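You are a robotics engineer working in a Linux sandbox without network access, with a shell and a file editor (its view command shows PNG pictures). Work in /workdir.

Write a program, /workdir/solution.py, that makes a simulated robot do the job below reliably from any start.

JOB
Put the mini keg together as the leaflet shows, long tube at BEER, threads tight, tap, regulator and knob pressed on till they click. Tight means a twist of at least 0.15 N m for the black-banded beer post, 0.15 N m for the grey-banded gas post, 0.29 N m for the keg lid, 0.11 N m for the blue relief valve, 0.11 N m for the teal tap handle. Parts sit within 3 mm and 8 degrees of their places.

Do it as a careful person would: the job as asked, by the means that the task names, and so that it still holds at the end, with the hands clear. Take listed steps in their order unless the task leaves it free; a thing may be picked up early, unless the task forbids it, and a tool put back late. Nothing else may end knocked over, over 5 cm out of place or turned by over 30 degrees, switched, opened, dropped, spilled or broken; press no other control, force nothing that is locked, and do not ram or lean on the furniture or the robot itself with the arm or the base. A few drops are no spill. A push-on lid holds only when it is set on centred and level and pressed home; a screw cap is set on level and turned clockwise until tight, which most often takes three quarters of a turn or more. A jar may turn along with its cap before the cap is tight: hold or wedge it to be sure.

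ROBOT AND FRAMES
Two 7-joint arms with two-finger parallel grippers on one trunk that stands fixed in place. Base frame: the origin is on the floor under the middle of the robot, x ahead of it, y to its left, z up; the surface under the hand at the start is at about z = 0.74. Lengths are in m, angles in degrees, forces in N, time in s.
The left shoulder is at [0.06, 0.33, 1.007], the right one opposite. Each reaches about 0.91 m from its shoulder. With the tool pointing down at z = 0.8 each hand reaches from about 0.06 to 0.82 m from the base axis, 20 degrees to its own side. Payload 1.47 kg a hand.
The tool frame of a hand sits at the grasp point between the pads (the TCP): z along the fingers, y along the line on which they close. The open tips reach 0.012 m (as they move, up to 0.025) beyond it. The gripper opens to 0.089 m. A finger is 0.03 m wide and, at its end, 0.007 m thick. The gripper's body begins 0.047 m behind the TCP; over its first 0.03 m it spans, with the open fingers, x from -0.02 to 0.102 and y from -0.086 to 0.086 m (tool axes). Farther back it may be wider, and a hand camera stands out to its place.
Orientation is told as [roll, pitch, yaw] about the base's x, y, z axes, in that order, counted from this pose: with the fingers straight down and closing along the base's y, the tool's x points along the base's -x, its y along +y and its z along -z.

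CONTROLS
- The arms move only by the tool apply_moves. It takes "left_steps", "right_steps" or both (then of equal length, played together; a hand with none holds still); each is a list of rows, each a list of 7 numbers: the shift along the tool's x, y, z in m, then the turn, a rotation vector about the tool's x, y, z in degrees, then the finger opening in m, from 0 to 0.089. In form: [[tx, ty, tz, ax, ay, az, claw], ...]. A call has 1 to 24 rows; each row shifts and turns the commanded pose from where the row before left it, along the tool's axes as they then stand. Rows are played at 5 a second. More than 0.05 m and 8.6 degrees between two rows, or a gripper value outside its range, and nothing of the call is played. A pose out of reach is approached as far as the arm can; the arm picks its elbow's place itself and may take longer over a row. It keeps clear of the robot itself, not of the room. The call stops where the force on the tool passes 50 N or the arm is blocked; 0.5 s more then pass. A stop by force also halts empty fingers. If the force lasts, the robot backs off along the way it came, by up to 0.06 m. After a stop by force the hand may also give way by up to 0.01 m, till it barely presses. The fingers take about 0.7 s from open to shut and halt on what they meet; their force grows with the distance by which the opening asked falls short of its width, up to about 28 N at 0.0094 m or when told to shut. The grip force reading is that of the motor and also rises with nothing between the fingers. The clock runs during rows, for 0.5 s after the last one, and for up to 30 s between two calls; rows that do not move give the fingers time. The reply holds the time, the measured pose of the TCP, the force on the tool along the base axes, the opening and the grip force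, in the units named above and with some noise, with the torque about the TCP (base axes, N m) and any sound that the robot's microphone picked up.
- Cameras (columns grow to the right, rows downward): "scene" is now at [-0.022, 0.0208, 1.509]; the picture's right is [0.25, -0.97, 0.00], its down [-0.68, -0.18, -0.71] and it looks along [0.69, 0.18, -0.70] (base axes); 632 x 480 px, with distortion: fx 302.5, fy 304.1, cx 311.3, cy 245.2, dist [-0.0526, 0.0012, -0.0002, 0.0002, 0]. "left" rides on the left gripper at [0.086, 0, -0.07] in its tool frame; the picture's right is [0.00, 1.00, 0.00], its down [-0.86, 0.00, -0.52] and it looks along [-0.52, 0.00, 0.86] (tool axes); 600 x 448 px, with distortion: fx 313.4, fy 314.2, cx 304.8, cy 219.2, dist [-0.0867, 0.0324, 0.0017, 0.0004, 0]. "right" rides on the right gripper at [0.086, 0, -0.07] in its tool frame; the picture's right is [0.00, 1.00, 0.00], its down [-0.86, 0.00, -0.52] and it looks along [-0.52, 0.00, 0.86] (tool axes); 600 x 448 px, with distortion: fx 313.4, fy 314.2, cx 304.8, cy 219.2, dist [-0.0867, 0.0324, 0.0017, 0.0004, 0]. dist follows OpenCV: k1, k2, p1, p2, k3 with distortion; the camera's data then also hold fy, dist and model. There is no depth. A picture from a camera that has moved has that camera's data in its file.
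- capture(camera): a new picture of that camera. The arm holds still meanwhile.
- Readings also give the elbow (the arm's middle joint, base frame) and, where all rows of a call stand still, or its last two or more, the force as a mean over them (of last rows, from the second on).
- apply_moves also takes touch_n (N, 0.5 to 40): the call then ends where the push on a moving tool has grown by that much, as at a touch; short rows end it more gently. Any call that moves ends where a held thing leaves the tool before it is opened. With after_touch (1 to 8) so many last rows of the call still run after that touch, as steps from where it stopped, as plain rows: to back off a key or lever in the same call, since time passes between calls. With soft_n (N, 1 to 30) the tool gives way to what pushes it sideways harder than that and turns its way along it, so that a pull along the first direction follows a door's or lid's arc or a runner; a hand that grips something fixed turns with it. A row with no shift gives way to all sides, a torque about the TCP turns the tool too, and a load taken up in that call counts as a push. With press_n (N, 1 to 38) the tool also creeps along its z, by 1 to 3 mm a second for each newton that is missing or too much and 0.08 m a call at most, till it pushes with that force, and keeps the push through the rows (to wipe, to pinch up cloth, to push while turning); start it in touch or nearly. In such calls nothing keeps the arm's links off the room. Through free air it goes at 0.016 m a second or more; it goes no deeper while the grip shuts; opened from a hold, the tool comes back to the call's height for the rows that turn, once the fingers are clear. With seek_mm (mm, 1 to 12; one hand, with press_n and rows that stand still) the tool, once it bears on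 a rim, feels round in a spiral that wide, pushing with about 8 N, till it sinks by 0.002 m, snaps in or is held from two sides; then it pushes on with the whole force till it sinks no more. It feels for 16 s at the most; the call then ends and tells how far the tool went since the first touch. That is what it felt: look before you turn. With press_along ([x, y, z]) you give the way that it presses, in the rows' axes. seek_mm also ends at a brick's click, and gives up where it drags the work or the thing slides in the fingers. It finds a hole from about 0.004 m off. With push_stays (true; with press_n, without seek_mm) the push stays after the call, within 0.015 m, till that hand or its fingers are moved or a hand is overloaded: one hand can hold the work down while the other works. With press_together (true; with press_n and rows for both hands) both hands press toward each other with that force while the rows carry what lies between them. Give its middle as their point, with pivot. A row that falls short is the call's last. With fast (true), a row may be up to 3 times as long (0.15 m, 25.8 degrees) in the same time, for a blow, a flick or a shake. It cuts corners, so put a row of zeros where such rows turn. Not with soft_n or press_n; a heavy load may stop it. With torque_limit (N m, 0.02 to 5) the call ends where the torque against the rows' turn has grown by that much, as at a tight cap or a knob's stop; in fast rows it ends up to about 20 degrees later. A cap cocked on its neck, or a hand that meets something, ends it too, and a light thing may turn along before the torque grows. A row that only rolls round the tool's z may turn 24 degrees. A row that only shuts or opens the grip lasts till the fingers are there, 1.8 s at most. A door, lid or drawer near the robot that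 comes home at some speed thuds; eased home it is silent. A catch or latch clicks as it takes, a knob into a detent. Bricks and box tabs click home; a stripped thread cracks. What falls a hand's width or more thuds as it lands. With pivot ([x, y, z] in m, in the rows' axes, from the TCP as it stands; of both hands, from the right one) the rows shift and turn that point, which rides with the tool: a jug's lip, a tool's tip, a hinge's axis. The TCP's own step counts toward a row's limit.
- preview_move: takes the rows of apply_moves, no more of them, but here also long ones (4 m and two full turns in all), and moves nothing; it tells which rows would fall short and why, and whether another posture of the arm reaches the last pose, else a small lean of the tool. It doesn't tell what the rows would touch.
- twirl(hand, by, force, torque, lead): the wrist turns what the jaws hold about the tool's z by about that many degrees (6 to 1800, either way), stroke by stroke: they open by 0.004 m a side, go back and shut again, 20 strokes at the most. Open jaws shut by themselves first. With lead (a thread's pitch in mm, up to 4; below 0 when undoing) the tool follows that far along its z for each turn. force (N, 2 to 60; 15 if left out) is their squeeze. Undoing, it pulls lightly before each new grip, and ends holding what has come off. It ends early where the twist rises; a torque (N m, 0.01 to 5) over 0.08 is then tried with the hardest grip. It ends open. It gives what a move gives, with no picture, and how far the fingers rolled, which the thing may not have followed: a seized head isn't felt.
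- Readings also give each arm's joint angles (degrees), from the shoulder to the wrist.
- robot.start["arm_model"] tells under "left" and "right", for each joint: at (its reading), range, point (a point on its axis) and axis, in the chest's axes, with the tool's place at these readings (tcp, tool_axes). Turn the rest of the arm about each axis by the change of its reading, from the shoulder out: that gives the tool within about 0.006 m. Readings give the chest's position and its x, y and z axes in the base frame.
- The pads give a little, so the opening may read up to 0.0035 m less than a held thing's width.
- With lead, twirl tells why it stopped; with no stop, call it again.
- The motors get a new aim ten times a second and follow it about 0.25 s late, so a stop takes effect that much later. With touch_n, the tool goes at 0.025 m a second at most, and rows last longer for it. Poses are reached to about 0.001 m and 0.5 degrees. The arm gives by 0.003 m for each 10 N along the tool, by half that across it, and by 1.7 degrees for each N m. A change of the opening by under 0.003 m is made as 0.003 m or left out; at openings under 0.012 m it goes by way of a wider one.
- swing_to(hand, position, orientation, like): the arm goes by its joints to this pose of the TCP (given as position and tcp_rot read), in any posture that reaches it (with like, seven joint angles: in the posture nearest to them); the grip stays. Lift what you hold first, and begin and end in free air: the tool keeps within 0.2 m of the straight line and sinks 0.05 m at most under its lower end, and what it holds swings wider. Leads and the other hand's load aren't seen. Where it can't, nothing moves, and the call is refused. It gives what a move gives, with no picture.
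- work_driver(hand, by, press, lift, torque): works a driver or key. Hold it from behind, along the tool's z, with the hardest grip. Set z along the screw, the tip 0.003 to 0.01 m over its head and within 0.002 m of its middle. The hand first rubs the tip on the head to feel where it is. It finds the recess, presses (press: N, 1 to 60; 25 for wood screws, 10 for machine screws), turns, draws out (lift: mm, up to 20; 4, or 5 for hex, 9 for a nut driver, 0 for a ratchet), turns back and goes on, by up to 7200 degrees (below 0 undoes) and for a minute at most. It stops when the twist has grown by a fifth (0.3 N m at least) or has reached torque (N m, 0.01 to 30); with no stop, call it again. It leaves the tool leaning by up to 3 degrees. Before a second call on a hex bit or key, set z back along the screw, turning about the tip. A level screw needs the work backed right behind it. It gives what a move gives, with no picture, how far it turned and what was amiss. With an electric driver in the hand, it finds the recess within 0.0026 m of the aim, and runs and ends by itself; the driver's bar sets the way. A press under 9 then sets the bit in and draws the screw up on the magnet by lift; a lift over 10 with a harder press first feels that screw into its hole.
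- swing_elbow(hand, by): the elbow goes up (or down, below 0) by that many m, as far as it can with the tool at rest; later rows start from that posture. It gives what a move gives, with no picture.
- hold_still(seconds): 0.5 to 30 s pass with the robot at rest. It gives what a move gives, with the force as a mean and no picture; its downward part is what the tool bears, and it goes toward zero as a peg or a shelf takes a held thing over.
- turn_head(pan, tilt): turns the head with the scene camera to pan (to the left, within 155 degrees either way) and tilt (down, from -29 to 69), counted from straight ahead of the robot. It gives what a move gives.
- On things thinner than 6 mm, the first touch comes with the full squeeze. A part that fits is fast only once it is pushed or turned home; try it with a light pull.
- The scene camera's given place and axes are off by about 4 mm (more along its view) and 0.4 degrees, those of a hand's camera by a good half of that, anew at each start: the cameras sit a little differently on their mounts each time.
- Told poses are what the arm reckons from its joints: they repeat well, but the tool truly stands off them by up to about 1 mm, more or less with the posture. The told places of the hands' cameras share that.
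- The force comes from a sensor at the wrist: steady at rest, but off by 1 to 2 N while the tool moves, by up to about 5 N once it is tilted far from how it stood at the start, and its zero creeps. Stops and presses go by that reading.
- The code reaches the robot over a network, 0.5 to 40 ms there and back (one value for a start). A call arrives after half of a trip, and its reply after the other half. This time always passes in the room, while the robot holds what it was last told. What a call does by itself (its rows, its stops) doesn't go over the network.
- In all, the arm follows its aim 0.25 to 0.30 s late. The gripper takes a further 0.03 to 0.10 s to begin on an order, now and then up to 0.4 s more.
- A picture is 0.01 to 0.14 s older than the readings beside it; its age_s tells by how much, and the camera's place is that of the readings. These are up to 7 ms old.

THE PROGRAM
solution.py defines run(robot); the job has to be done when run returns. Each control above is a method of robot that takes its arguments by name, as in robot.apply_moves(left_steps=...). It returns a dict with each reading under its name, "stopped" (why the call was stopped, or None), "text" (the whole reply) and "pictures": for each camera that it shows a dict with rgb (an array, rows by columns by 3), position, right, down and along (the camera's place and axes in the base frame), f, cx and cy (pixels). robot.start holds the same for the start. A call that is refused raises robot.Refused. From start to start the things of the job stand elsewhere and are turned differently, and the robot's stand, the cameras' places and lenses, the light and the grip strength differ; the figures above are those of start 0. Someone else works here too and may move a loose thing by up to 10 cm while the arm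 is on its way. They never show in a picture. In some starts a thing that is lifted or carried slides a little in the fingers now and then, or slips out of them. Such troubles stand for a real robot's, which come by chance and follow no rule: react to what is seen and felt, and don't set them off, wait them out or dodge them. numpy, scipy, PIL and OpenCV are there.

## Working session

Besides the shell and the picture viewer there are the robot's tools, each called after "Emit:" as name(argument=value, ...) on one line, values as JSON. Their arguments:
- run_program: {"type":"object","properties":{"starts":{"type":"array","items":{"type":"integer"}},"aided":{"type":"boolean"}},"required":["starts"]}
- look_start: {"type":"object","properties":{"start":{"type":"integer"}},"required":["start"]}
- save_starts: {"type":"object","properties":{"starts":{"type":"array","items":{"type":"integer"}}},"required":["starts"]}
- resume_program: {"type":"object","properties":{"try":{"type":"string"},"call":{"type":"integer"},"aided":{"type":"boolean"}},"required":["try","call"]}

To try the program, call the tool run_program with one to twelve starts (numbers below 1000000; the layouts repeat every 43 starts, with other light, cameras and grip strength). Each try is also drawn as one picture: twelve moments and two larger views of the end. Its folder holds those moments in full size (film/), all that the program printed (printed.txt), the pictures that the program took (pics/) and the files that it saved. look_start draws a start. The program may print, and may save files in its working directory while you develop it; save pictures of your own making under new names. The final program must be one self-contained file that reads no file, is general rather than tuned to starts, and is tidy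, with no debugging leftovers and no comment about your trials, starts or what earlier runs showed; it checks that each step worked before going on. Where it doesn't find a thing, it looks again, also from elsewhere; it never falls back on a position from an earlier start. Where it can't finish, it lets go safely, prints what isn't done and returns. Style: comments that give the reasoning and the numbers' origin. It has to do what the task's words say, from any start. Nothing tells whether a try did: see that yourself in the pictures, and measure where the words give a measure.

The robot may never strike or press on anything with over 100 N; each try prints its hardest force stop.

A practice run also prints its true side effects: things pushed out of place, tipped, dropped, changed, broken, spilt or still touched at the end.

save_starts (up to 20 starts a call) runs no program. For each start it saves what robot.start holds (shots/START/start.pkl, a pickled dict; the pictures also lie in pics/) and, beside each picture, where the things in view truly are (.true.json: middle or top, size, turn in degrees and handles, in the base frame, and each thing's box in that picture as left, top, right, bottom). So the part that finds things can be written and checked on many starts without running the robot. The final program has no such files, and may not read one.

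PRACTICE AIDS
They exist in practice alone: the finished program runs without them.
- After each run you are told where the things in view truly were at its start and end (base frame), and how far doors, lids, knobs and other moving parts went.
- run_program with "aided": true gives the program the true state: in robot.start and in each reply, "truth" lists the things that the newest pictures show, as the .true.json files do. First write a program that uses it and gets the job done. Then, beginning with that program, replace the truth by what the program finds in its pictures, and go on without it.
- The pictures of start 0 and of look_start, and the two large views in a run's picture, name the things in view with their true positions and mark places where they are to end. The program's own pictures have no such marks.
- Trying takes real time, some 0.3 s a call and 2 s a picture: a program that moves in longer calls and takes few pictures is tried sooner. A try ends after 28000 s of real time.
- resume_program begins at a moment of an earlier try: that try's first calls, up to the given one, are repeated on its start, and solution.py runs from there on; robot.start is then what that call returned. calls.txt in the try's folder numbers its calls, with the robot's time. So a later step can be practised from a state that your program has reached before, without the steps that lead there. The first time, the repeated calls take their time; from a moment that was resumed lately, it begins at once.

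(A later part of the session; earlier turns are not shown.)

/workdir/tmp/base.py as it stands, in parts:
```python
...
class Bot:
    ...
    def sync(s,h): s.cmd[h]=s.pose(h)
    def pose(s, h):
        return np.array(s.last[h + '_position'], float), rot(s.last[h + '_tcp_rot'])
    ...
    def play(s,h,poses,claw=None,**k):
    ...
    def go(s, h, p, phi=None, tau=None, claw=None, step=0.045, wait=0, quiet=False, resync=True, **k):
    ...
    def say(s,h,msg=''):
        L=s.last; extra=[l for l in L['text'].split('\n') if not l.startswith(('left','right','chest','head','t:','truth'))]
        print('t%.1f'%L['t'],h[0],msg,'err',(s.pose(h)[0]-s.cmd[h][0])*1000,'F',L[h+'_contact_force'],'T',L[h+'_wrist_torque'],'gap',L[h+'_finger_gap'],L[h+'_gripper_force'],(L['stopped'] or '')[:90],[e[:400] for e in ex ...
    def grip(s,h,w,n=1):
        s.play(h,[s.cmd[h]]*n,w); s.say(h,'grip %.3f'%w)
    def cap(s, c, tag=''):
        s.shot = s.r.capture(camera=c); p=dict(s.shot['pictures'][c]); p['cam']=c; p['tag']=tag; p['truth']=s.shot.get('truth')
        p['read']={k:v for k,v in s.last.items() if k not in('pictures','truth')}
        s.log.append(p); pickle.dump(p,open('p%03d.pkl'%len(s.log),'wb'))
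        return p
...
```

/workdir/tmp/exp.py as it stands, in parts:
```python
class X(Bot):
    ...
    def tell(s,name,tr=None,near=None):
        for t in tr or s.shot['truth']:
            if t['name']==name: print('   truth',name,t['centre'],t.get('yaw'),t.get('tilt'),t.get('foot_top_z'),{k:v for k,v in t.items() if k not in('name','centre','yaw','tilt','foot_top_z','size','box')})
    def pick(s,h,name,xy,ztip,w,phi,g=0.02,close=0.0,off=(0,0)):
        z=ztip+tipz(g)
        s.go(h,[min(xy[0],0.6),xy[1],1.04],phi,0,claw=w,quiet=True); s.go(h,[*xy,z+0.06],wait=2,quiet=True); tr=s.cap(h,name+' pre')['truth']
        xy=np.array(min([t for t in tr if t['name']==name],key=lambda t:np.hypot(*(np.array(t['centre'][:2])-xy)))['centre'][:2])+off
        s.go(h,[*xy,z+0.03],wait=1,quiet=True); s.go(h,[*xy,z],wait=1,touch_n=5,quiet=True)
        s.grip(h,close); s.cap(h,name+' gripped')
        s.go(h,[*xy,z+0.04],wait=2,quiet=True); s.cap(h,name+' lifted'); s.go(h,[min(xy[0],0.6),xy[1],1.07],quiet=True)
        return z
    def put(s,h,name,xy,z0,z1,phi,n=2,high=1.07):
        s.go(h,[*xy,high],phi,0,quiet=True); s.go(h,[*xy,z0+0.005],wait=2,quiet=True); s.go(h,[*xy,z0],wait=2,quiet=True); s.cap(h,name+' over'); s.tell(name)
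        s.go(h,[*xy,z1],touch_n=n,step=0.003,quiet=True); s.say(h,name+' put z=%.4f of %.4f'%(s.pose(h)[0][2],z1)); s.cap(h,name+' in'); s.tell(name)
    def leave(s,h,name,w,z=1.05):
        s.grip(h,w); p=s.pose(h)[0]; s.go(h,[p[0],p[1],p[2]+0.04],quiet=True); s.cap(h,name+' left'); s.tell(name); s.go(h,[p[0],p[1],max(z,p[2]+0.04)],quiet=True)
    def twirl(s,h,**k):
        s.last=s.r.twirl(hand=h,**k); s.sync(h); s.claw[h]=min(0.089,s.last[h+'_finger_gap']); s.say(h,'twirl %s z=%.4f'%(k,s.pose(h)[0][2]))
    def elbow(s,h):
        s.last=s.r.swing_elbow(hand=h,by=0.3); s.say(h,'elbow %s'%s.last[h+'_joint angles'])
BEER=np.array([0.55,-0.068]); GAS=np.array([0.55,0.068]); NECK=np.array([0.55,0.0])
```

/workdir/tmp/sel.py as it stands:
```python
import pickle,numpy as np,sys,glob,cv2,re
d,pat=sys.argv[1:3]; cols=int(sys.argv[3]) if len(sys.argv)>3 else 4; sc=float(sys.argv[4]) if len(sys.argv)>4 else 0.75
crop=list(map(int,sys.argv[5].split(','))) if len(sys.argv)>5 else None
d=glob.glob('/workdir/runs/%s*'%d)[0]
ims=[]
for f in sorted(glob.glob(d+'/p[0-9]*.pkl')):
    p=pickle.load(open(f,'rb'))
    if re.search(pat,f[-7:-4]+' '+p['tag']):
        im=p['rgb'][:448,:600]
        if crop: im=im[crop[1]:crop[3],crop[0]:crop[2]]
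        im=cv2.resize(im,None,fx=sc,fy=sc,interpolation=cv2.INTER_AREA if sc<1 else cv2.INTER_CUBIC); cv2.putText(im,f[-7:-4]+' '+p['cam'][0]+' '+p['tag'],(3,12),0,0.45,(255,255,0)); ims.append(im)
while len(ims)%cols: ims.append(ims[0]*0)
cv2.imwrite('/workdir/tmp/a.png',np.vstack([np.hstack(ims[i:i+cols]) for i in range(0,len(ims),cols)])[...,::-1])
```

Emit:
resume_program(try="011_start14", call=218, aided=true)

```text
start 14: the program ran to its end; ended at 659 s after 40 calls; force stops 0; side effects: none; picture: runs/012_start14/film.png
truly, at the start (base frame, m): long dip tube middle [0.587, 0.328, 0.82], turned -83.0 degrees; poppet middle [0.598, 0.232, 0.772], turned -83.0 degrees; short dip tube middle [0.692, 0.116, 0.759], turned -83.0 degrees; poppet middle [0.604, 0.185, 0.772], turned -83.0 degrees; lid gasket middle [0.341, 0.116, 0.743], turned -62.0 degrees; black-banded beer post middle [0.717, 0.289, 0.76], turned -95.0 degrees; black beer tap middle [0.637, -0.17, 0.772], turned 125.0 degrees; grey-banded gas post middle [0.479, 0.225, 0.76], turned -138.0 degrees; grey gas regulator middle [0.671, -0.253, 0.772], turned -4.0 degrees; keg lid middle [0.588, -0.285, 0.749], turned -3.0 degrees; blue relief valve middle [0.401, -0.086, 0.75], turned 3.0 degrees; teal tap handle middle [0.521, -0.216, 0.767], turned -141.0 degrees; yellow pressure knob middle [0.411, -0.217, 0.747], turned 26.0 degrees; valve rest middle [0.52, -0.27, 0.745], turned -90.0 degrees; mini keg middle [0.55, 0.0, 0.843], turned -90.0 degrees; worn washer middle [0.41, -0.5, 0.744], turned -90.0 degrees
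truly, at the end (base frame, m): poppet middle [0.55, -0.067, 0.921], turned -64.0 degrees; lid gasket middle [0.549, 0.0, 0.903], turned -66.0 degrees; black-banded beer post middle [0.55, -0.068, 0.92], turned -11.0 degrees; black beer tap middle [0.604, -0.029, 0.91], turned 54.0 degrees; grey-banded gas post middle [0.55, 0.068, 0.92], turned 131.0 degrees; grey gas regulator middle [0.546, 0.068, 0.958], turned -90.0 degrees; keg lid middle [0.55, 0.0, 0.916], turned 134.0 degrees; blue relief valve middle [0.55, 0.0, 0.93], turned -176.0 degrees; teal tap handle middle [0.521, -0.216, 0.767], turned -141.0 degrees; yellow pressure knob middle [0.411, -0.217, 0.747], turned 26.0 degrees; mini keg middle [0.55, 0.0, 0.843], turned -90.0 degrees; blue gas hose middle [0.395, 0.509, 0.744]; blue hose plug middle [0.361, 0.599, 0.748], turned 0.0 degrees; red gas hose middle [0.51, 0.509, 0.744]; blue hose plug middle [0.429, 0.599, 0.748], turned 0.0 degrees; red hose plug middle [0.476, 0.599, 0.748], turned 0.0 degrees
658.5 r elbow [17.1, 4.1, 10.9, 90.3, -0.5, 85.6, 27.9] err [0.  0.5 0.6] F [0.4, -0.1, 0.3] T [0.02, 0.05, -0.01] gap 0.0496 0.1  
{'name': 'lid gasket', 'centre': [0.549, 0.0, 0.903], 'size': [0.058, 0.058, 0.006], 'yaw': -66.0, 'tilt': 0, 'foot_top_z': [0.9, 0.906]}
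{'name': 'black-banded beer post', 'centre': [0.55, -0.068, 0.92], 'size': [0.024, 0.028, 0.04], 'yaw': -11.0, 'tilt': 0, 'foot_top_z': [0.9, 0.94]}
{'name': 'black beer tap', 'centre': [0.604, -0.029, 0.91], 'size': [0.032, 0.064, 0.064], 'yaw': 54.0, 'tilt': 94, 'foot_top_z': [0.885, 0.936]}
{'name': 'grey-banded gas post', 'centre': [0.55, 0.068, 0.92], 'size': [0.024, 0.028, 0.04], 'yaw': 131.0, 'tilt': 0, 'foot_top_z': [0.9, 0.94]}
{'name': 'grey gas regulator', 'centre': [0.546, 0.068, 0.958], 'size': [0.032, 0.041, 0.064], 'yaw': -90.0, 'tilt': 0, 'foot_top_z': [0.927, 0.99]}
{'name': 'keg lid', 'centre': [0.55, 0.0, 0.916], 'size': [0.058, 0.058, 0.018], 'yaw': 134.0, 'tilt': 0, 'foot_top_z': [0.907, 0.925]}
{'name': 'blue relief valve', 'centre': [0.55, 0.0, 0.93], 'size': [0.021, 0.021, 0.021], 'yaw': -176.0, 'tilt': 0, 'foot_top_z': [0.919, 0.94]}
{'name': 'teal tap handle', 'centre': [0.521, -0.216, 0.767], 'size': [0.026, 0.026, 0.055], 'yaw': -141.0, 'tilt': 0, 'foot_top_z': [0.74, 0.795]}
{'name': 'yellow pressure knob', 'centre': [0.411, -0.217, 0.747], 'size': [0.028, 0.027, 0.015], 'yaw': 26.0, 'tilt': 0, 'foot_top_z': [0.74, 0.755]}
{'name': 'mini keg', 'centre': [0.55, 0.0, 0.843], 'size': [0.204, 0.204, 0.207], 'yaw': -90.0, 'tilt': 0, 'foot_top_z': [0.74, 0.947]}
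{'name': 'blue gas hose', 'centre': [0.395, 0.509, 0.744], 'corners': [[0.361, 0.576, 0.748], [0.37, 0.462, 0.743], [0.418, 0.464, 0.743], [0.429, 0.576, 0.748]], 'top_z': 0.748}
{'name': 'blue hose plug', 'centre': [0.361, 0.599, 0.748], 'size': [0.018, 0.016, 0.049], 'yaw': 0.0, 'tilt': 90, 'foot_top_z': [0.74, 0.756]}
{'name': 'red gas hose', 'centre': [0.51, 0.509, 0.744], 'corners': [[0.476, 0.576, 0.748], [0.482, 0.469, 0.743], [0.534, 0.462, 0.743], [0.544, 0.576, 0.748]], 'top_z': 0.748}
{'name': 'blue hose plug', 'centre': [0.429, 0.599, 0.748], 'size': [0.018, 0.016, 0.049], 'yaw': 0.0, 'tilt': 90, 'foot_top_z': [0.74, 0.756]}
{'name': 'red hose plug', 'centre': [0.476, 0.599, 0.748], 'size': [0.018, 0.016, 0.049], 'yaw': 0.0, 'tilt': 90, 'foot_top_z': [0.74, 0.756]}
{'name': 'valve rest', 'centre': [0.52, -0.27, 0.745], 'size': [0.04, 0.04, 0.01], 'yaw': -90.0, 'tilt': 0, 'foot_top_z': [0.74, 0.75]}
```

```bash
cd /workdir; grep -v "^{'name" runs/012_start14/printed.txt | cut -c1-420 | grep -v "^left\|^chest\|^head\|joint\|elbow"; python3 tmp/sel.py 012 'seek|press|over|in$' 3 0.75
```

```text
t594.6 r start [ 0.5503 -0.0673  1.006 ] err [0. 0. 0.] F [0.1, -0.1, -0.7] T [0.02, 0.01, -0.01] gap 0.0204 23.9  
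t595.7 r go [ 0.5503 -0.0673  0.99  ] -0 0 err [0. 0. 0.] F [0.7, 0.0, 0.3] T [0.03, 0.03, -0.01] gap 0.0204 23.6 stopped in row 3 (right hand): the force on the tool changed by as much as was asked; the  
t608.0 r seek [ 0.5523 -0.0708  0.9915] err [0. 0. 0.] F [-0.2, 0.3, 0.9] T [-0.02, -0.02, -0.05] gap 0.0196 24.5 stopped in row 10 (right hand): it sank and bears again, or is held from two sides; the co ['the right tool went since the first touch: [0.0023, -0.0036, -0.0124]']
t: 608.0
right_position: [0.5523, -0.0708, 0.9915]
right_tcp_rot: [-1.4, 1.7, 179.4]
right_contact_force: [-0.2, 0.3, 0.9]
right_mean force: [1.28, -0.42, 7.16]
right_wrist_torque: [-0.02, -0.02, -0.05]
right_finger_gap: 0.0196
right_gripper_force: 24.5
the right tool went since the first touch: [0.0023, -0.0036, -0.0124]
stopped in row 10 (right hand): it sank and bears again, or is held from two sides; the commanded pose is now the measured one
   truth black beer tap [0.553, -0.07, 0.97] -91.0 32 [0.925, 1.015] {}
t610.6 r press [ 0.5592 -0.0684  0.9862] err [ 6.9  2.4 -5.3] F [1.9, 0.1, 26.3] T [-0.14, -0.27, 0.01] gap 0.0199 23.9  
t: 610.6
right_position: [0.5592, -0.0684, 0.9862]
right_tcp_rot: [-1.9, 3.9, 179.4]
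right_contact_force: [1.9, 0.1, 26.3]
right_mean force: [-2.82, -1.68, 21.19]
right_wrist_torque: [-0.14, -0.27, 0.01]
right_finger_gap: 0.0199
right_gripper_force: 23.9
   truth black beer tap [0.562, -0.067, 0.969] -89.0 44 [0.924, 1.015] {}
t612.7 r grip 0.050 err [-0.1 -0.1  0. ] F [0.0, 0.2, 0.2] T [-0.04, -0.01, -0.02] gap 0.0499 0.0  
   truth black beer tap [0.604, -0.029, 0.91] 54.0 94 [0.885, 0.936] {}
t615.6 r go [ 0.5  -0.1   1.08] -0 0 err [ 0.7 -1.  -0.5] F [0.1, 0.1, 0.4] T [-0.02, 0.01, -0.01] gap 0.0499 0.0  
t625.8 r grip 0.000 err [0.2    0.1    0.1091] F [0.0, 0.1, 0.1] T [0.0, 0.07, -0.01] gap 0.0276 23.6  
   truth grey gas regulator [0.548, 0.068, 0.975] -90.0 0 [0.943, 1.007] {}
t641.6 r grey gas regulator put z=0.9849 of 0.9600 err [0. 0. 0.] F [-0.5, -0.6, 0.2] T [0.0, 0.09, -0.01] gap 0.0276 23.4 stopped in row 3 (right hand): the force on the tool changed by as much as was asked; the  
   truth grey gas regulator [0.548, 0.069, 0.971] -90.0 0 [0.94, 1.003] {}
t644.8 r seek [0.5467 0.0675 0.9718] err [0. 0. 0.] F [-0.3, 0.4, 1.3] T [-0.02, 0.04, 0.0] gap 0.0276 23.8 stopped in row 10 (right hand): it sank and bears again, or is held from two sides; the co ['the right tool went since the first touch: [-0.0025, -0.0007, -0.0132]', 'heard: snap']
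t: 644.8
right_position: [0.5467, 0.0675, 0.9718]
right_tcp_rot: [0.2, 0.1, 0.1]
right_contact_force: [-0.3, 0.4, 1.3]
right_mean force: [-2.73, -1.37, 7.69]
right_wrist_torque: [-0.02, 0.04, 0.0]
right_finger_gap: 0.0276
right_gripper_force: 23.8
the right tool went since the first touch: [-0.0025, -0.0007, -0.0132]
heard: snap
stopped in row 10 (right hand): it sank and bears again, or is held from two sides; the commanded pose is now the measured one
   truth grey gas regulator [0.546, 0.068, 0.958] -90.0 0 [0.927, 0.99] {}
t647.4 r press [0.548  0.0678 0.9676] err [ 1.3  0.3 -4.2] F [-6.8, -7.6, 27.3] T [-0.29, 0.08, -0.04] gap 0.0276 23.9  
t: 647.4
right_position: [0.548, 0.0678, 0.9676]
right_tcp_rot: [0.5, -1.0, 0.0]
right_contact_force: [-6.8, -7.6, 27.3]
right_mean force: [-6.67, -6.45, 22.41]
right_wrist_torque: [-0.29, 0.08, -0.04]
right_finger_gap: 0.0276
right_gripper_force: 23.9
   truth grey gas regulator [0.546, 0.068, 0.958] -90.0 0 [0.927, 0.99] {}
t649.7 r grip 0.050 err [ 0.  -0.2  0. ] F [0.3, -0.1, 0.3] T [0.03, 0.03, -0.01] gap 0.0496 0.0  
   truth grey gas regulator [0.546, 0.068, 0.958] -90.0 0 [0.927, 0.99] {}
t657.6 r go [ 0.5 -0.1  1.1] -0 0 err [-0.1  0.3  0.5] F [0.3, -0.3, 0.3] T [0.05, 0.04, 0.0] gap 0.0496 0.1  
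```

View /workdir/tmp/a.png

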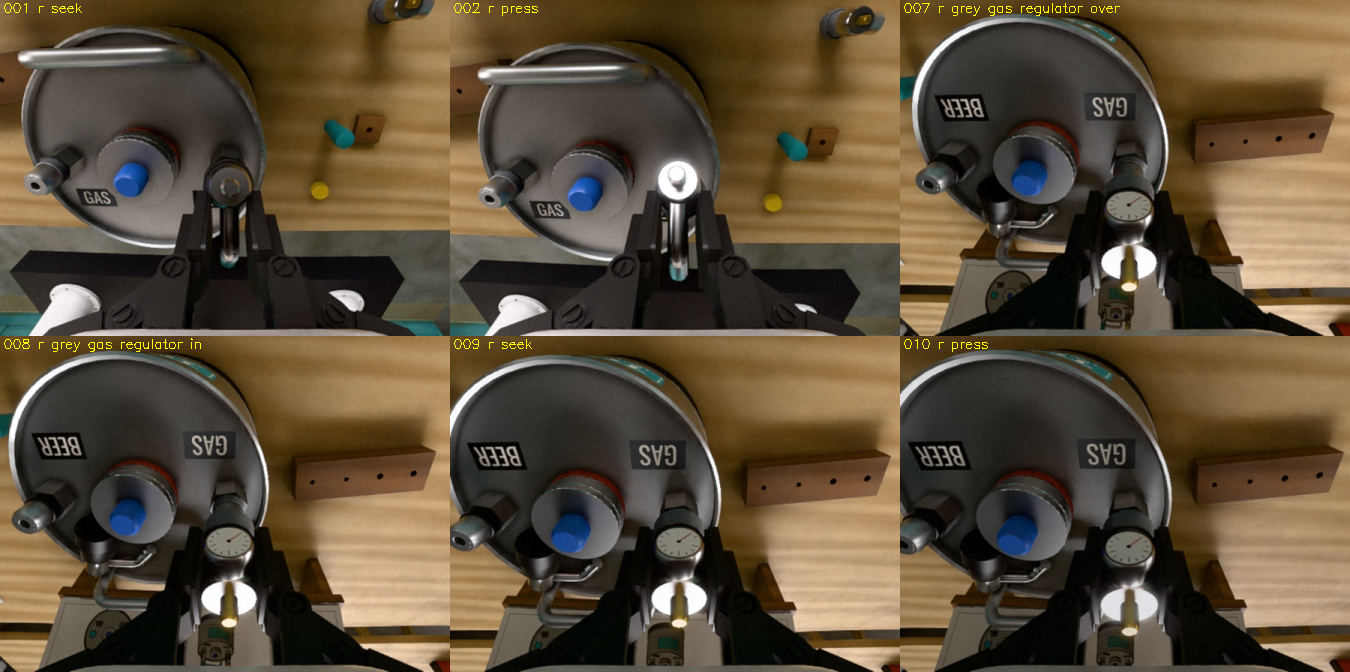

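```bash
cd /workdir; cat > tmp/run.py <<'EOF'
def run(robot):
    b = X(robot); h='right'
    u=lambda a:np.array([np.cos(np.radians(a)),np.sin(np.radians(a))])
    for n,xy,phi,port,off,f in (('black beer tap',[0.637,-0.17],-145,BEER,-0.016*u(35),0),('grey gas regulator',[0.671,-0.253],-94,GAS,-0.0045*u(-94),180)):
        z=b.pick(h,n,xy,0.760,0.05,phi,off=off); d=z-0.74
        b.put(h,n,port,0.94+d+0.003,0.915+d,f,n=3,high=1.08)
        for F in (6,10,14,18,22,26):
            b.play(h,[b.cmd[h]]*5,press_n=F); b.say(h,'press %s %s'%(F,b.pose(h)[0])); b.sync(h)
            if 'heard' in b.last['text']: break
        b.cap(h,n+' press'); b.tell(n)
        b.leave(h,n,0.05)
        b.go(h,[0.5,-0.1,1.1],0,0); b.elbow(h)
    n='teal tap handle'
    z=b.pick(h,n,[0.521,-0.216],0.770,0.05,0); d=z-0.74
    b.put(h,n,BEER,0.991+d+0.003,0.97+d,0,n=2,high=1.1)
    for i in range(3):
        b.twirl(h,by=1440,force=20,torque=0.16,lead=1.25); b.cap(h,'tw'); b.tell(n); b.tell('black beer tap')
        if b.last['stopped']: break
    b.leave(h,n,0.05,z=1.12); b.go(h,[0.45,-0.15,1.12],0,0); b.elbow(h)
    n='yellow pressure knob'
    z=b.pick(h,n,[0.411,-0.217],0.743,0.05,0); d=z-0.74
    b.go(h,[0.42,0.0,1.1]); 
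    b.put(h,n,GAS,0.991+d+0.003,0.97+d,90,n=2,high=1.1)
    for F in (4,6,10,14,18,22,26):
        b.play(h,[b.cmd[h]]*5,press_n=F); b.say(h,'press %s %s'%(F,b.pose(h)[0])); b.sync(h)
        if 'heard' in b.last['text']: break
    b.cap(h,n+' press'); b.tell(n)
    b.leave(h,n,0.05,z=1.12)
    b.go(h,[0.35,-0.1,1.12],0,0); b.cap(h,'end')
    b.cap('scene'); 
    for t in b.shot['truth']: print(t)
EOF
cat tmp/base.py tmp/exp.py tmp/run.py > solution.py
```

```text
(no output)
```

Emit:
resume_program(try="011_start14", call=205, aided=true)

```text
start 14: the program ran to its end; ended at 802 s after 114 calls; force stops 0; side effects: none; picture: runs/013_start14/film.png
truly, at the start (base frame, m): long dip tube middle [0.587, 0.328, 0.82], turned -83.0 degrees; poppet middle [0.598, 0.232, 0.772], turned -83.0 degrees; short dip tube middle [0.692, 0.116, 0.759], turned -83.0 degrees; poppet middle [0.604, 0.185, 0.772], turned -83.0 degrees; lid gasket middle [0.341, 0.116, 0.743], turned -62.0 degrees; black-banded beer post middle [0.717, 0.289, 0.76], turned -95.0 degrees; black beer tap middle [0.637, -0.17, 0.772], turned 125.0 degrees; grey-banded gas post middle [0.479, 0.225, 0.76], turned -138.0 degrees; grey gas regulator middle [0.671, -0.253, 0.772], turned -4.0 degrees; keg lid middle [0.588, -0.285, 0.749], turned -3.0 degrees; blue relief valve middle [0.401, -0.086, 0.75], turned 3.0 degrees; teal tap handle middle [0.521, -0.216, 0.767], turned -141.0 degrees; yellow pressure knob middle [0.411, -0.217, 0.747], turned 26.0 degrees; valve rest middle [0.52, -0.27, 0.745], turned -90.0 degrees; mini keg middle [0.55, 0.0, 0.843], turned -90.0 degrees; worn washer middle [0.41, -0.5, 0.744], turned -90.0 degrees
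truly, at the end (base frame, m): lid gasket middle [0.549, 0.0, 0.903], turned -66.0 degrees; black-banded beer post middle [0.55, -0.068, 0.92], turned -13.0 degrees; black beer tap middle [0.534, -0.067, 0.959], turned -92.0 degrees; grey-banded gas post middle [0.55, 0.068, 0.92], turned 131.0 degrees; grey gas regulator middle [0.546, 0.068, 0.958], turned -90.0 degrees; keg lid middle [0.55, 0.0, 0.916], turned 134.0 degrees; blue relief valve middle [0.55, 0.0, 0.93], turned -176.0 degrees; teal tap handle middle [0.55, -0.068, 1.006], turned 86.0 degrees; yellow pressure knob middle [0.55, 0.068, 0.986], turned 121.0 degrees; blue gas hose middle [0.395, 0.509, 0.744]; blue hose plug middle [0.361, 0.599, 0.748], turned 0.0 degrees; red gas hose middle [0.51, 0.509, 0.744]; blue hose plug middle [0.429, 0.599, 0.748], turned 0.0 degrees; red hose plug middle [0.476, 0.599, 0.748], turned 0.0 degrees; mini keg middle [0.55, 0.0, 0.843], turned -90.0 degrees; red hose plug middle [0.544, 0.599, 0.748], turned 0.0 degrees
0.0504 0.0  
t802.2 r go [ 0.35 -0.1   1.12] 0 0 err [-0.2 -0.3 -1.5] F [0.2, -0.2, 0.1] T [0.02, 0.03, 0.0] gap 0.0504 0.0  
{'name': 'lid gasket', 'centre': [0.549, 0.0, 0.903], 'size': [0.058, 0.058, 0.006], 'yaw': -66.0, 'tilt': 0, 'foot_top_z': [0.9, 0.906]}
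{'name': 'black-banded beer post', 'centre': [0.55, -0.068, 0.92], 'size': [0.024, 0.028, 0.04], 'yaw': -13.0, 'tilt': 0, 'foot_top_z': [0.9, 0.94]}
{'name': 'black beer tap', 'centre': [0.534, -0.067, 0.959], 'size': [0.032, 0.064, 0.064], 'yaw': -92.0, 'tilt': 0, 'foot_top_z': [0.927, 0.991]}
{'name': 'grey-banded gas post', 'centre': [0.55, 0.068, 0.92], 'size': [0.024, 0.028, 0.04], 'yaw': 131.0, 'tilt': 0, 'foot_top_z': [0.9, 0.94]}
{'name': 'grey gas regulator', 'centre': [0.546, 0.068, 0.958], 'size': [0.032, 0.041, 0.064], 'yaw': -90.0, 'tilt': 0, 'foot_top_z': [0.927, 0.99]}
{'name': 'keg lid', 'centre': [0.55, 0.0, 0.916], 'size': [0.058, 0.058, 0.018], 'yaw': 134.0, 'tilt': 0, 'foot_top_z': [0.907, 0.925]}
{'name': 'blue relief valve', 'centre': [0.55, 0.0, 0.93], 'size': [0.021, 0.021, 0.021], 'yaw': -176.0, 'tilt': 0, 'foot_top_z': [0.919, 0.94]}
{'name': 'teal tap handle', 'centre': [0.55, -0.068, 1.006], 'size': [0.026, 0.026, 0.055], 'yaw': 86.0, 'tilt': 0, 'foot_top_z': [0.979, 1.034]}
{'name': 'yellow pressure knob', 'centre': [0.55, 0.068, 0.986], 'size': [0.028, 0.027, 0.015], 'yaw': 121.0, 'tilt': 0, 'foot_top_z': [0.979, 0.994]}
{'name': 'blue gas hose', 'centre': [0.395, 0.509, 0.744], 'corners': [[0.361, 0.576, 0.748], [0.37, 0.462, 0.743], [0.418, 0.464, 0.743], [0.429, 0.576, 0.748]], 'top_z': 0.748}
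{'name': 'blue hose plug', 'centre': [0.361, 0.599, 0.748], 'size': [0.018, 0.016, 0.049], 'yaw': 0.0, 'tilt': 90, 'foot_top_z': [0.74, 0.756]}
{'name': 'red gas hose', 'centre': [0.51, 0.509, 0.744], 'corners': [[0.476, 0.576, 0.748], [0.482, 0.469, 0.743], [0.534, 0.462, 0.743], [0.544, 0.576, 0.748]], 'top_z': 0.748}
{'name': 'blue hose plug', 'centre': [0.429, 0.599, 0.748], 'size': [0.018, 0.016, 0.049], 'yaw': 0.0, 'tilt': 90, 'foot_top_z': [0.74, 0.756]}
{'name': 'red hose plug', 'centre': [0.476, 0.599, 0.748], 'size': [0.018, 0.016, 0.049], 'yaw': 0.0, 'tilt': 90, 'foot_top_z': [0.74, 0.756]}
{'name': 'mini keg', 'centre': [0.55, 0.0, 0.843], 'size': [0.204, 0.204, 0.207], 'yaw': -90.0, 'tilt': 0, 'foot_top_z': [0.74, 0.947]}
{'name': 'red hose plug', 'centre': [0.544, 0.599, 0.748], 'size': [0.018, 0.016, 0.049], 'yaw': 0.0, 'tilt': 90, 'foot_top_z': [0.74, 0.756]}
```

```bash
cd /workdir; cut -c1-330 runs/013_start14/printed.txt; python3 tmp/sel.py 013 'press|over|tw|end' 3 0.75
```

```text
t584.9 r grip 0.000 err [ 0.1064 -0.4228  0.2091] F [-0.1, -0.2, 0.5] T [0.05, -0.01, 0.0] gap 0.0268 23.9  
   truth black beer tap [0.534, -0.068, 0.975] -90.0 1 [0.943, 1.007] {}
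t597.4 r black beer tap put z=0.9730 of 0.9600 err [0. 0. 0.] F [-0.1, -0.1, 0.7] T [0.01, 0.01, -0.01] gap 0.0268 23.9 stopped in row 8 (right hand): the force on the tool changed by as much as was asked; the  
   truth black beer tap [0.534, -0.068, 0.96] -90.0 0 [0.928, 0.992] {}
t599.0 r press 6 [ 0.5502 -0.0678  0.9729] err [ 0.2  0.1 -0.1] F [-2.0, -1.3, 6.0] T [-0.04, 0.11, -0.01] gap 0.0268 24.4  
t600.6 r press 10 [ 0.5503 -0.0677  0.9728] err [ 0.1  0.1 -0.1] F [-3.1, -1.9, 10.2] T [-0.1, 0.16, -0.02] gap 0.0268 24.0  
t602.2 r press 14 [ 0.5503 -0.0678  0.9727] err [ 0.  -0.1 -0.1] F [-3.3, -2.9, 14.1] T [-0.06, 0.13, -0.01] gap 0.0268 24.1  
t603.7 r press 18 [ 0.5504 -0.0679  0.9726] err [ 0.1 -0.1 -0.1] F [-4.0, -2.0, 16.7] T [-0.08, 0.15, -0.02] gap 0.0268 23.8  
t605.3 r press 22 [ 0.5499 -0.0681  0.9716] err [-0.5 -0.2 -1. ] F [-9.1, -5.4, 21.9] T [-0.12, 0.18, -0.02] gap 0.0268 23.9  ['heard: snap']
   truth black beer tap [0.534, -0.068, 0.959] -90.0 1 [0.926, 0.991] {}
t607.4 r grip 0.050 err [-0.2 -0.1  0. ] F [0.1, 0.2, 0.4] T [-0.03, 0.01, -0.01] gap 0.0499 0.0  
   truth black beer tap [0.534, -0.068, 0.959] -90.0 0 [0.927, 0.991] {}
t610.1 r go [ 0.5 -0.1  1.1] -0 0 err [ 0.2 -0.4  0.1] F [-0.3, -0.2, -0.5] T [0.03, -0.05, -0.02] gap 0.0499 0.0  
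t611.0 r elbow [22.3, 4.3, 5.6, 89.8, -0.4, 86.0, 27.5] err [ 0.6 -0.3  0.7] F [0.1, -0.1, 0.5] T [0.02, -0.01, -0.01] gap 0.0499 0.1  
t620.2 r grip 0.000 err [-0.2139  0.711  -0.1909] F [0.4, 0.2, 0.2] T [-0.03, 0.02, -0.01] gap 0.0276 23.4  
   truth grey gas regulator [0.544, 0.069, 0.974] -90.0 0 [0.942, 1.006] {}
t635.8 r grey gas regulator put z=0.9810 of 0.9600 err [0. 0. 0.] F [1.0, -0.6, -0.4] T [-0.03, -0.01, -0.01] gap 0.0276 23.9 stopped in row 5 (right hand): the force on the tool changed by as much as was asked; the  
   truth grey gas regulator [0.545, 0.068, 0.968] -90.0 0 [0.936, 1.0] {}
t637.4 r press 6 [0.5507 0.0678 0.9726] err [-0.1  0.  -8.4] F [3.4, -0.2, -0.3] T [0.04, -0.09, -0.01] gap 0.0276 23.4  
t639.0 r press 10 [0.5508 0.0681 0.9724] err [ 0.1  0.3 -0.2] F [1.5, -2.1, 9.2] T [-0.07, 0.07, 0.0] gap 0.0276 23.7  
t640.5 r press 14 [0.5509 0.0683 0.9723] err [ 0.1  0.2 -0.1] F [0.4, -2.6, 13.0] T [-0.17, 0.09, 0.0] gap 0.0276 23.8  
t642.1 r press 18 [0.5513 0.068  0.9715] err [ 0.4 -0.3 -0.8] F [0.1, -4.0, 16.4] T [-0.26, 0.21, -0.01] gap 0.0276 24.3  ['heard: snap']
   truth grey gas regulator [0.545, 0.068, 0.958] -90.0 0 [0.927, 0.99] {}
t644.0 r grip 0.050 err [ 0.  -0.1  0. ] F [0.2, -0.1, 0.8] T [0.01, 0.02, -0.01] gap 0.0496 0.1  
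   truth grey gas regulator [0.546, 0.068, 0.958] -90.0 0 [0.927, 0.99] {}
t653.5 r go [ 0.5 -0.1  1.1] -0 0 err [0.  0.3 1.4] F [0.3, -0.2, 0.2] T [0.03, 0.04, -0.01] gap 0.0496 0.1  
t654.4 r elbow [17.4, 4.4, 10.7, 89.7, -0.8, 86.2, 28.0] err [0.1 0.5 1.3] F [0.3, 0.1, 0.0] T [-0.01, 0.05, -0.01] gap 0.0496 0.1  
t661.8 r grip 0.000 err [-0.2    -0.2     0.2091] F [0.1, 0.0, 0.6] T [0.01, 0.03, -0.01] gap 0.0256 23.6  
   truth teal tap handle [0.551, -0.069, 1.022] -141.0 1 [0.994, 1.05] {}
t670.1 r teal tap handle put z=1.0443 of 1.0250 err [0. 0. 0.] F [0.5, 0.1, 0.1] T [-0.01, 0.07, -0.01] gap 0.0256 23.9 stopped in row 4 (right hand): the force on the tool changed by as much as was asked; the  
   truth teal tap handle [0.551, -0.068, 1.017] -141.0 0 [0.989, 1.044] {}
t732.2 r twirl {'by': 1440, 'force': 20, 'torque': 0.16, 'lead': 1.25} z=1.0414 err [0. 0. 0.] F [0.5, 0.0, 0.0] T [0.0, 0.05, -0.01] gap 0.0372 0.1  ['fingers rolled: 1030.0', 'strokes: 7']
   truth teal tap handle [0.55, -0.068, 1.007] -95.0 0 [0.979, 1.034] {}
   truth black beer tap [0.534, -0.068, 0.959] -90.0 0 [0.927, 0.991] {}
t756.0 r twirl {'by': 1440, 'force': 20, 'torque': 0.16, 'lead': 1.25} z=1.0409 err [0. 0. 0.] F [0.5, -0.4, 0.2] T [0.06, 0.06, 0.0] gap 0.0379 0.0 the twist at the wrist rose to the torque asked for ['fingers rolled: 132.0', 'strokes: 3']
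   truth teal tap handle [0.55, -0.068, 1.006] 86.0 0 [0.979, 1.034] {}
   truth black beer tap [0.534, -0.067, 0.959] -92.0 0 [0.927, 0.991] {}
t757.1 r grip 0.050 err [0. 0. 0.] F [0.7, 0.0, 0.3] T [0.0, 0.1, 0.0] gap 0.0499 0.0  
   truth teal tap handle [0.55, -0.068, 1.006] 86.0 0 [0.979, 1.034] {}
t762.4 r go [ 0.45 -0.15  1.12] 0 0 err [ 0.   0.3 -1.5] F [0.6, 0.0, 0.2] T [-0.01, 0.08, 0.0] gap 0.0499 0.0  
t763.3 r elbow [20.5, -8.3, 4.0, 101.0, 0.4, 87.7, 24.7] err [ 0.   0.5 -1.7] F [0.5, 0.3, 0.4] T [-0.04, 0.07, 0.0] gap 0.0499 0.1  
t771.5 r grip 0.000 err [-0.1     0.3     0.4091] F [0.7, -0.1, 0.3] T [0.01, 0.1, 0.0] gap 0.0276 23.9  
t776.9 r go [0.42 0.   1.1 ] 0 0 err [ 1.7 -0.9  0.9] F [0.7, -0.2, -0.1] T [0.03, 0.09, 0.0] gap 0.0276 24.1  
   truth yellow pressure knob [0.55, 0.068, 1.001] 116.0 1 [0.994, 1.009] {}
t785.8 r yellow pressure knob put z=1.0081 of 0.9980 err [0. 0. 0.] F [0.4, -0.1, 0.2] T [-0.01, 0.06, 0.0] gap 0.0276 23.4 stopped in row 7 (right hand): the force on the tool changed by as much as was asked; the  
   truth yellow pressure knob [0.55, 0.069, 0.988] 116.0 1 [0.98, 0.995] {}
t787.5 r press 4 [0.5504 0.0681 1.0079] err [ 0.1  0.  -0.2] F [0.1, -0.7, 3.9] T [0.01, 0.14, 0.0] gap 0.0276 23.3  
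t789.0 r press 6 [0.5504 0.0682 1.0079] err [0.  0.1 0. ] F [-0.2, -1.4, 6.3] T [0.02, 0.19, 0.0] gap 0.0276 23.9  
t790.6 r press 10 [0.5502 0.0681 1.0078] err [-0.2 -0.1 -0.1] F [0.5, -1.1, 9.8] T [-0.02, 0.15, 0.0] gap 0.0276 23.3  
t792.2 r press 14 [0.5503 0.0682 1.0076] err [ 0.1  0.1 -0.2] F [-0.6, -1.9, 13.2] T [-0.06, 0.16, 0.0] gap 0.0276 23.6  
t793.8 r press 18 [0.5503 0.0684 1.0058] err [ 0.   0.2 -1.8] F [-1.9, -3.1, 16.2] T [-0.04, 0.14, -0.03] gap 0.0276 23.8  
t795.4 r press 22 [0.5501 0.0682 1.0035] err [-0.2 -0.2 -2.3] F [-4.5, -5.0, 21.3] T [-0.08, 0.39, -0.03] gap 0.0271 23.6  ['heard: snap']
   truth yellow pressure knob [0.55, 0.068, 0.986] 121.0 0 [0.979, 0.994] {}
t796.8 r grip 0.050 err [ 1.  -0.2  0. ] F [0.8, -0.2, 0.0] T [0.03, 0.12, 0.0] gap 0.0504 0.1  
   truth yellow pressure knob [0.55, 0.068, 0.986] 121.0 0 [0.979, 0.994] {}
t799.0 r go [0.5511 0.068  1.12  ] 90 -0 err [ -0.7  -0.6 -25.8] F [0.5, -0.2, 0.2] T [0.02, 0.08, -0.01] gap 0.0504 0.0  
t802.2 r go [ 0.35 -0.1   1.12] 0 0 err [-0.2 -0.3 -1.5] F [0.2, -0.2, 0.1] T [0.02, 0.03, 0.0] gap 0.0504 0.0  
{'name': 'lid gasket', 'centre': [0.549, 0.0, 0.903], 'size': [0.058, 0.058, 0.006], 'yaw': -66.0, 'tilt': 0, 'foot_top_z': [0.9, 0.906]}
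{'name': 'black-banded beer post', 'centre': [0.55, -0.068, 0.92], 'size': [0.024, 0.028, 0.04], 'yaw': -13.0, 'tilt': 0, 'foot_top_z': [0.9, 0.94]}
{'name': 'black beer tap', 'centre': [0.534, -0.067, 0.959], 'size': [0.032, 0.064, 0.064], 'yaw': -92.0, 'tilt': 0, 'foot_top_z': [0.927, 0.991]}
{'name': 'grey-banded gas post', 'centre': [0.55, 0.068, 0.92], 'size': [0.024, 0.028, 0.04], 'yaw': 131.0, 'tilt': 0, 'foot_top_z': [0.9, 0.94]}
{'name': 'grey gas regulator', 'centre': [0.546, 0.068, 0.958], 'size': [0.032, 0.041, 0.064], 'yaw': -90.0, 'tilt': 0, 'foot_top_z': [0.927, 0.99]}
{'name': 'keg lid', 'centre': [0.55, 0.0, 0.916], 'size': [0.058, 0.058, 0.018], 'yaw': 134.0, 'tilt': 0, 'foot_top_z': [0.907, 0.925]}
{'name': 'blue relief valve', 'centre': [0.55, 0.0, 0.93], 'size': [0.021, 0.021, 0.021], 'yaw': -176.0, 'tilt': 0, 'foot_top_z': [0.919, 0.94]}
{'name': 'teal tap handle', 'centre': [0.55, -0.068, 1.006], 'size': [0.026, 0.026, 0.055], 'yaw': 86.0, 'tilt': 0, 'foot_top_z': [0.979, 1.034]}
{'name': 'yellow pressure knob', 'centre': [0.55, 0.068, 0.986], 'size': [0.028, 0.027, 0.015], 'yaw': 121.0, 'tilt': 0, 'foot_top_z': [0.979, 0.994]}
{'name': 'blue gas hose', 'centre': [0.395, 0.509, 0.744], 'corners': [[0.361, 0.576, 0.748], [0.37, 0.462, 0.743], [0.418, 0.464, 0.743], [0.429, 0.576, 0.748]], 'top_z': 0.748}
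{'name': 'blue hose plug', 'centre': [0.361, 0.599, 0.748], 'size': [0.018, 0.016, 0.049], 'yaw': 0.0, 'tilt': 90, 'foot_top_z': [0.74, 0.756]}
{'name': 'red gas hose', 'centre': [0.51, 0.509, 0.744], 'corners': [[0.476, 0.576, 0.748], [0.482, 0.469, 0.743], [0.534, 0.462, 0.743], [0.544, 0.576, 0.748]], 'top_z': 0.748}
{'name': 'blue hose plug', 'centre': [0.429, 0.599, 0.748], 'size': [0.018, 0.016, 0.049], 'yaw': 0.0, 'tilt': 90, 'foot_top_z': [0.74, 0.756]}
{'name': 'red hose plug', 'centre': [0.476, 0.599, 0.748], 'size': [0.018, 0.016, 0.049], 'yaw': 0.0, 'tilt': 90, 'foot_top_z': [0.74, 0.756]}
{'name': 'mini keg', 'centre': [0.55, 0.0, 0.843], 'size': [0.204, 0.204, 0.207], 'yaw': -90.0, 'tilt': 0, 'foot_top_z': [0.74, 0.947]}
{'name': 'red hose plug', 'centre': [0.544, 0.599, 0.748], 'size': [0.018, 0.016, 0.049], 'yaw': 0.0, 'tilt': 90, 'foot_top_z': [0.74, 0.756]}
```

View /workdir/tmp/a.png

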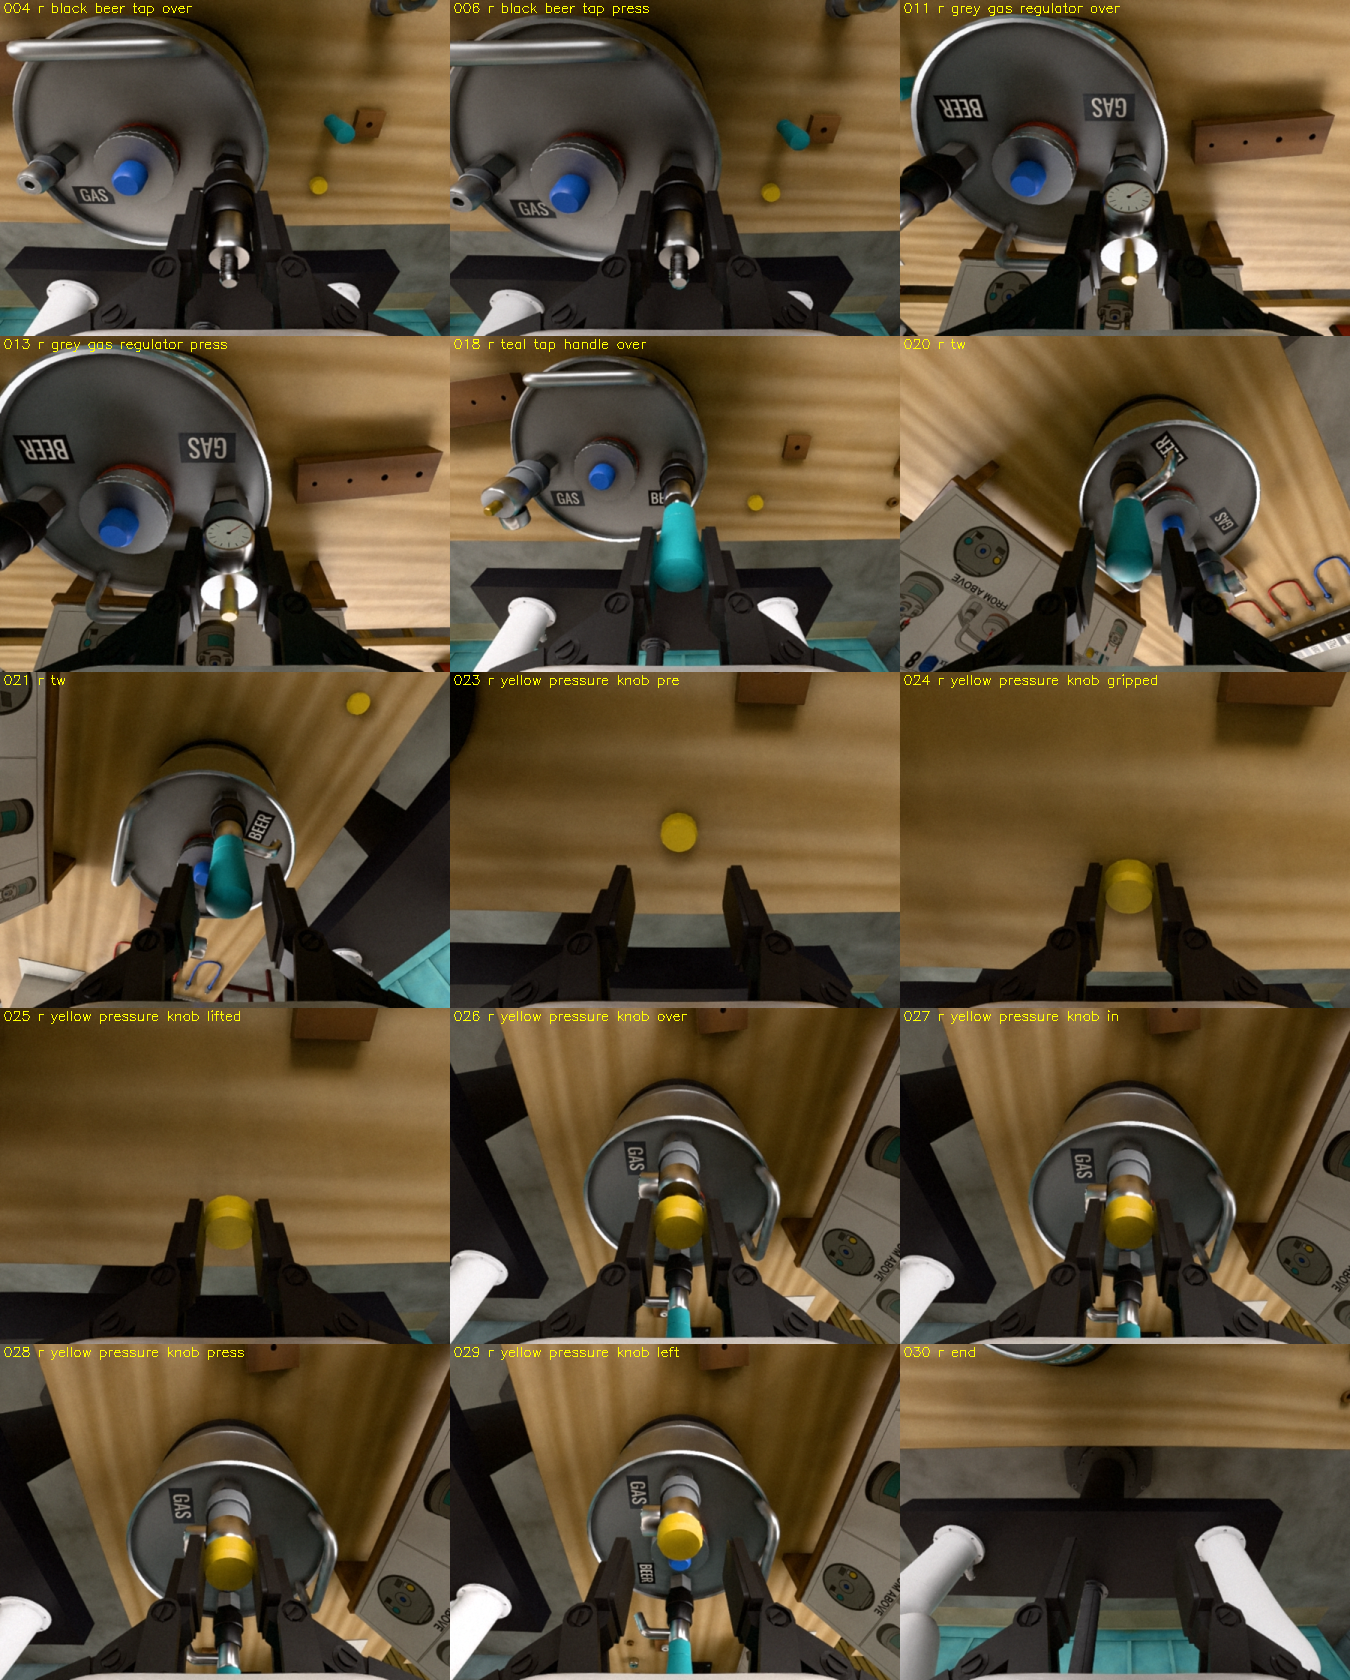

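```bash
cd /workdir; ls -l --time-style=full-iso runs/013_start14/p001.pkl runs/013_start14/printed.txt runs/013_start14/pics | head -8; cat > tmp/run.py <<'EOF'
def curve(b,h,n,xy,z,w,phi,steps,per):
    b.go(h,[*xy,1.05],phi,0,claw=w,quiet=True); b.go(h,[*xy,z],wait=2,quiet=True); b.grip(h,0.0,3); b.sync(h)
    b.cap(h,n); b.tell(n)
    for i in range(steps):
        b.last=b.r.apply_moves(**{h+'_steps':[[0,0,0,0,0,per/3,0.0]]*3+[[0,0,0,0,0,0,0.0]]})
        L=b.last; print(n,(i+1)*per,'yaw',L[h+'_tcp_rot'][2],'Tz',L[h+'_wrist_torque'][2],'F',L[h+'_contact_force'],L[h+'_finger_gap'],[l for l in L['text'].split('\n') if 'heard' in l or 'stopped' in l])
        if i%6==5: b.cap(h,n); b.tell(n); b.tell('mini keg')
    b.sync(h); b.leave(h,n,w)
def run(robot):
    b = X(robot); h='right'
    curve(b,h,'blue relief valve',NECK,0.955,0.04,30,24,6)
    curve(b,h,'black-banded beer post',BEER,0.953,0.04,30,24,6)
    curve(b,h,'keg lid',NECK,0.935,0.075,30,24,6)
EOF
cat tmp/base.py tmp/exp.py tmp/run.py > solution.py
```

```text
-rw-r--r-- 1 agent agent 811384 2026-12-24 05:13:17.017680259 +0000 runs/013_start14/p001.pkl
-rw-r--r-- 1 agent agent   8866 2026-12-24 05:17:43.867971279 +0000 runs/013_start14/printed.txt

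runs/013_start14/pics:
total 11928
-rw-r--r-- 1 agent agent    275 1970-01-01 00:00:00.000000000 +0000 246_right.json
-rw-r--r-- 1 agent agent 373582 1970-01-01 00:00:00.000000000 +0000 246_right.png
-rw-r--r-- 1 agent agent    275 1970-01-01 00:00:00.000000000 +0000 250_right.json
```

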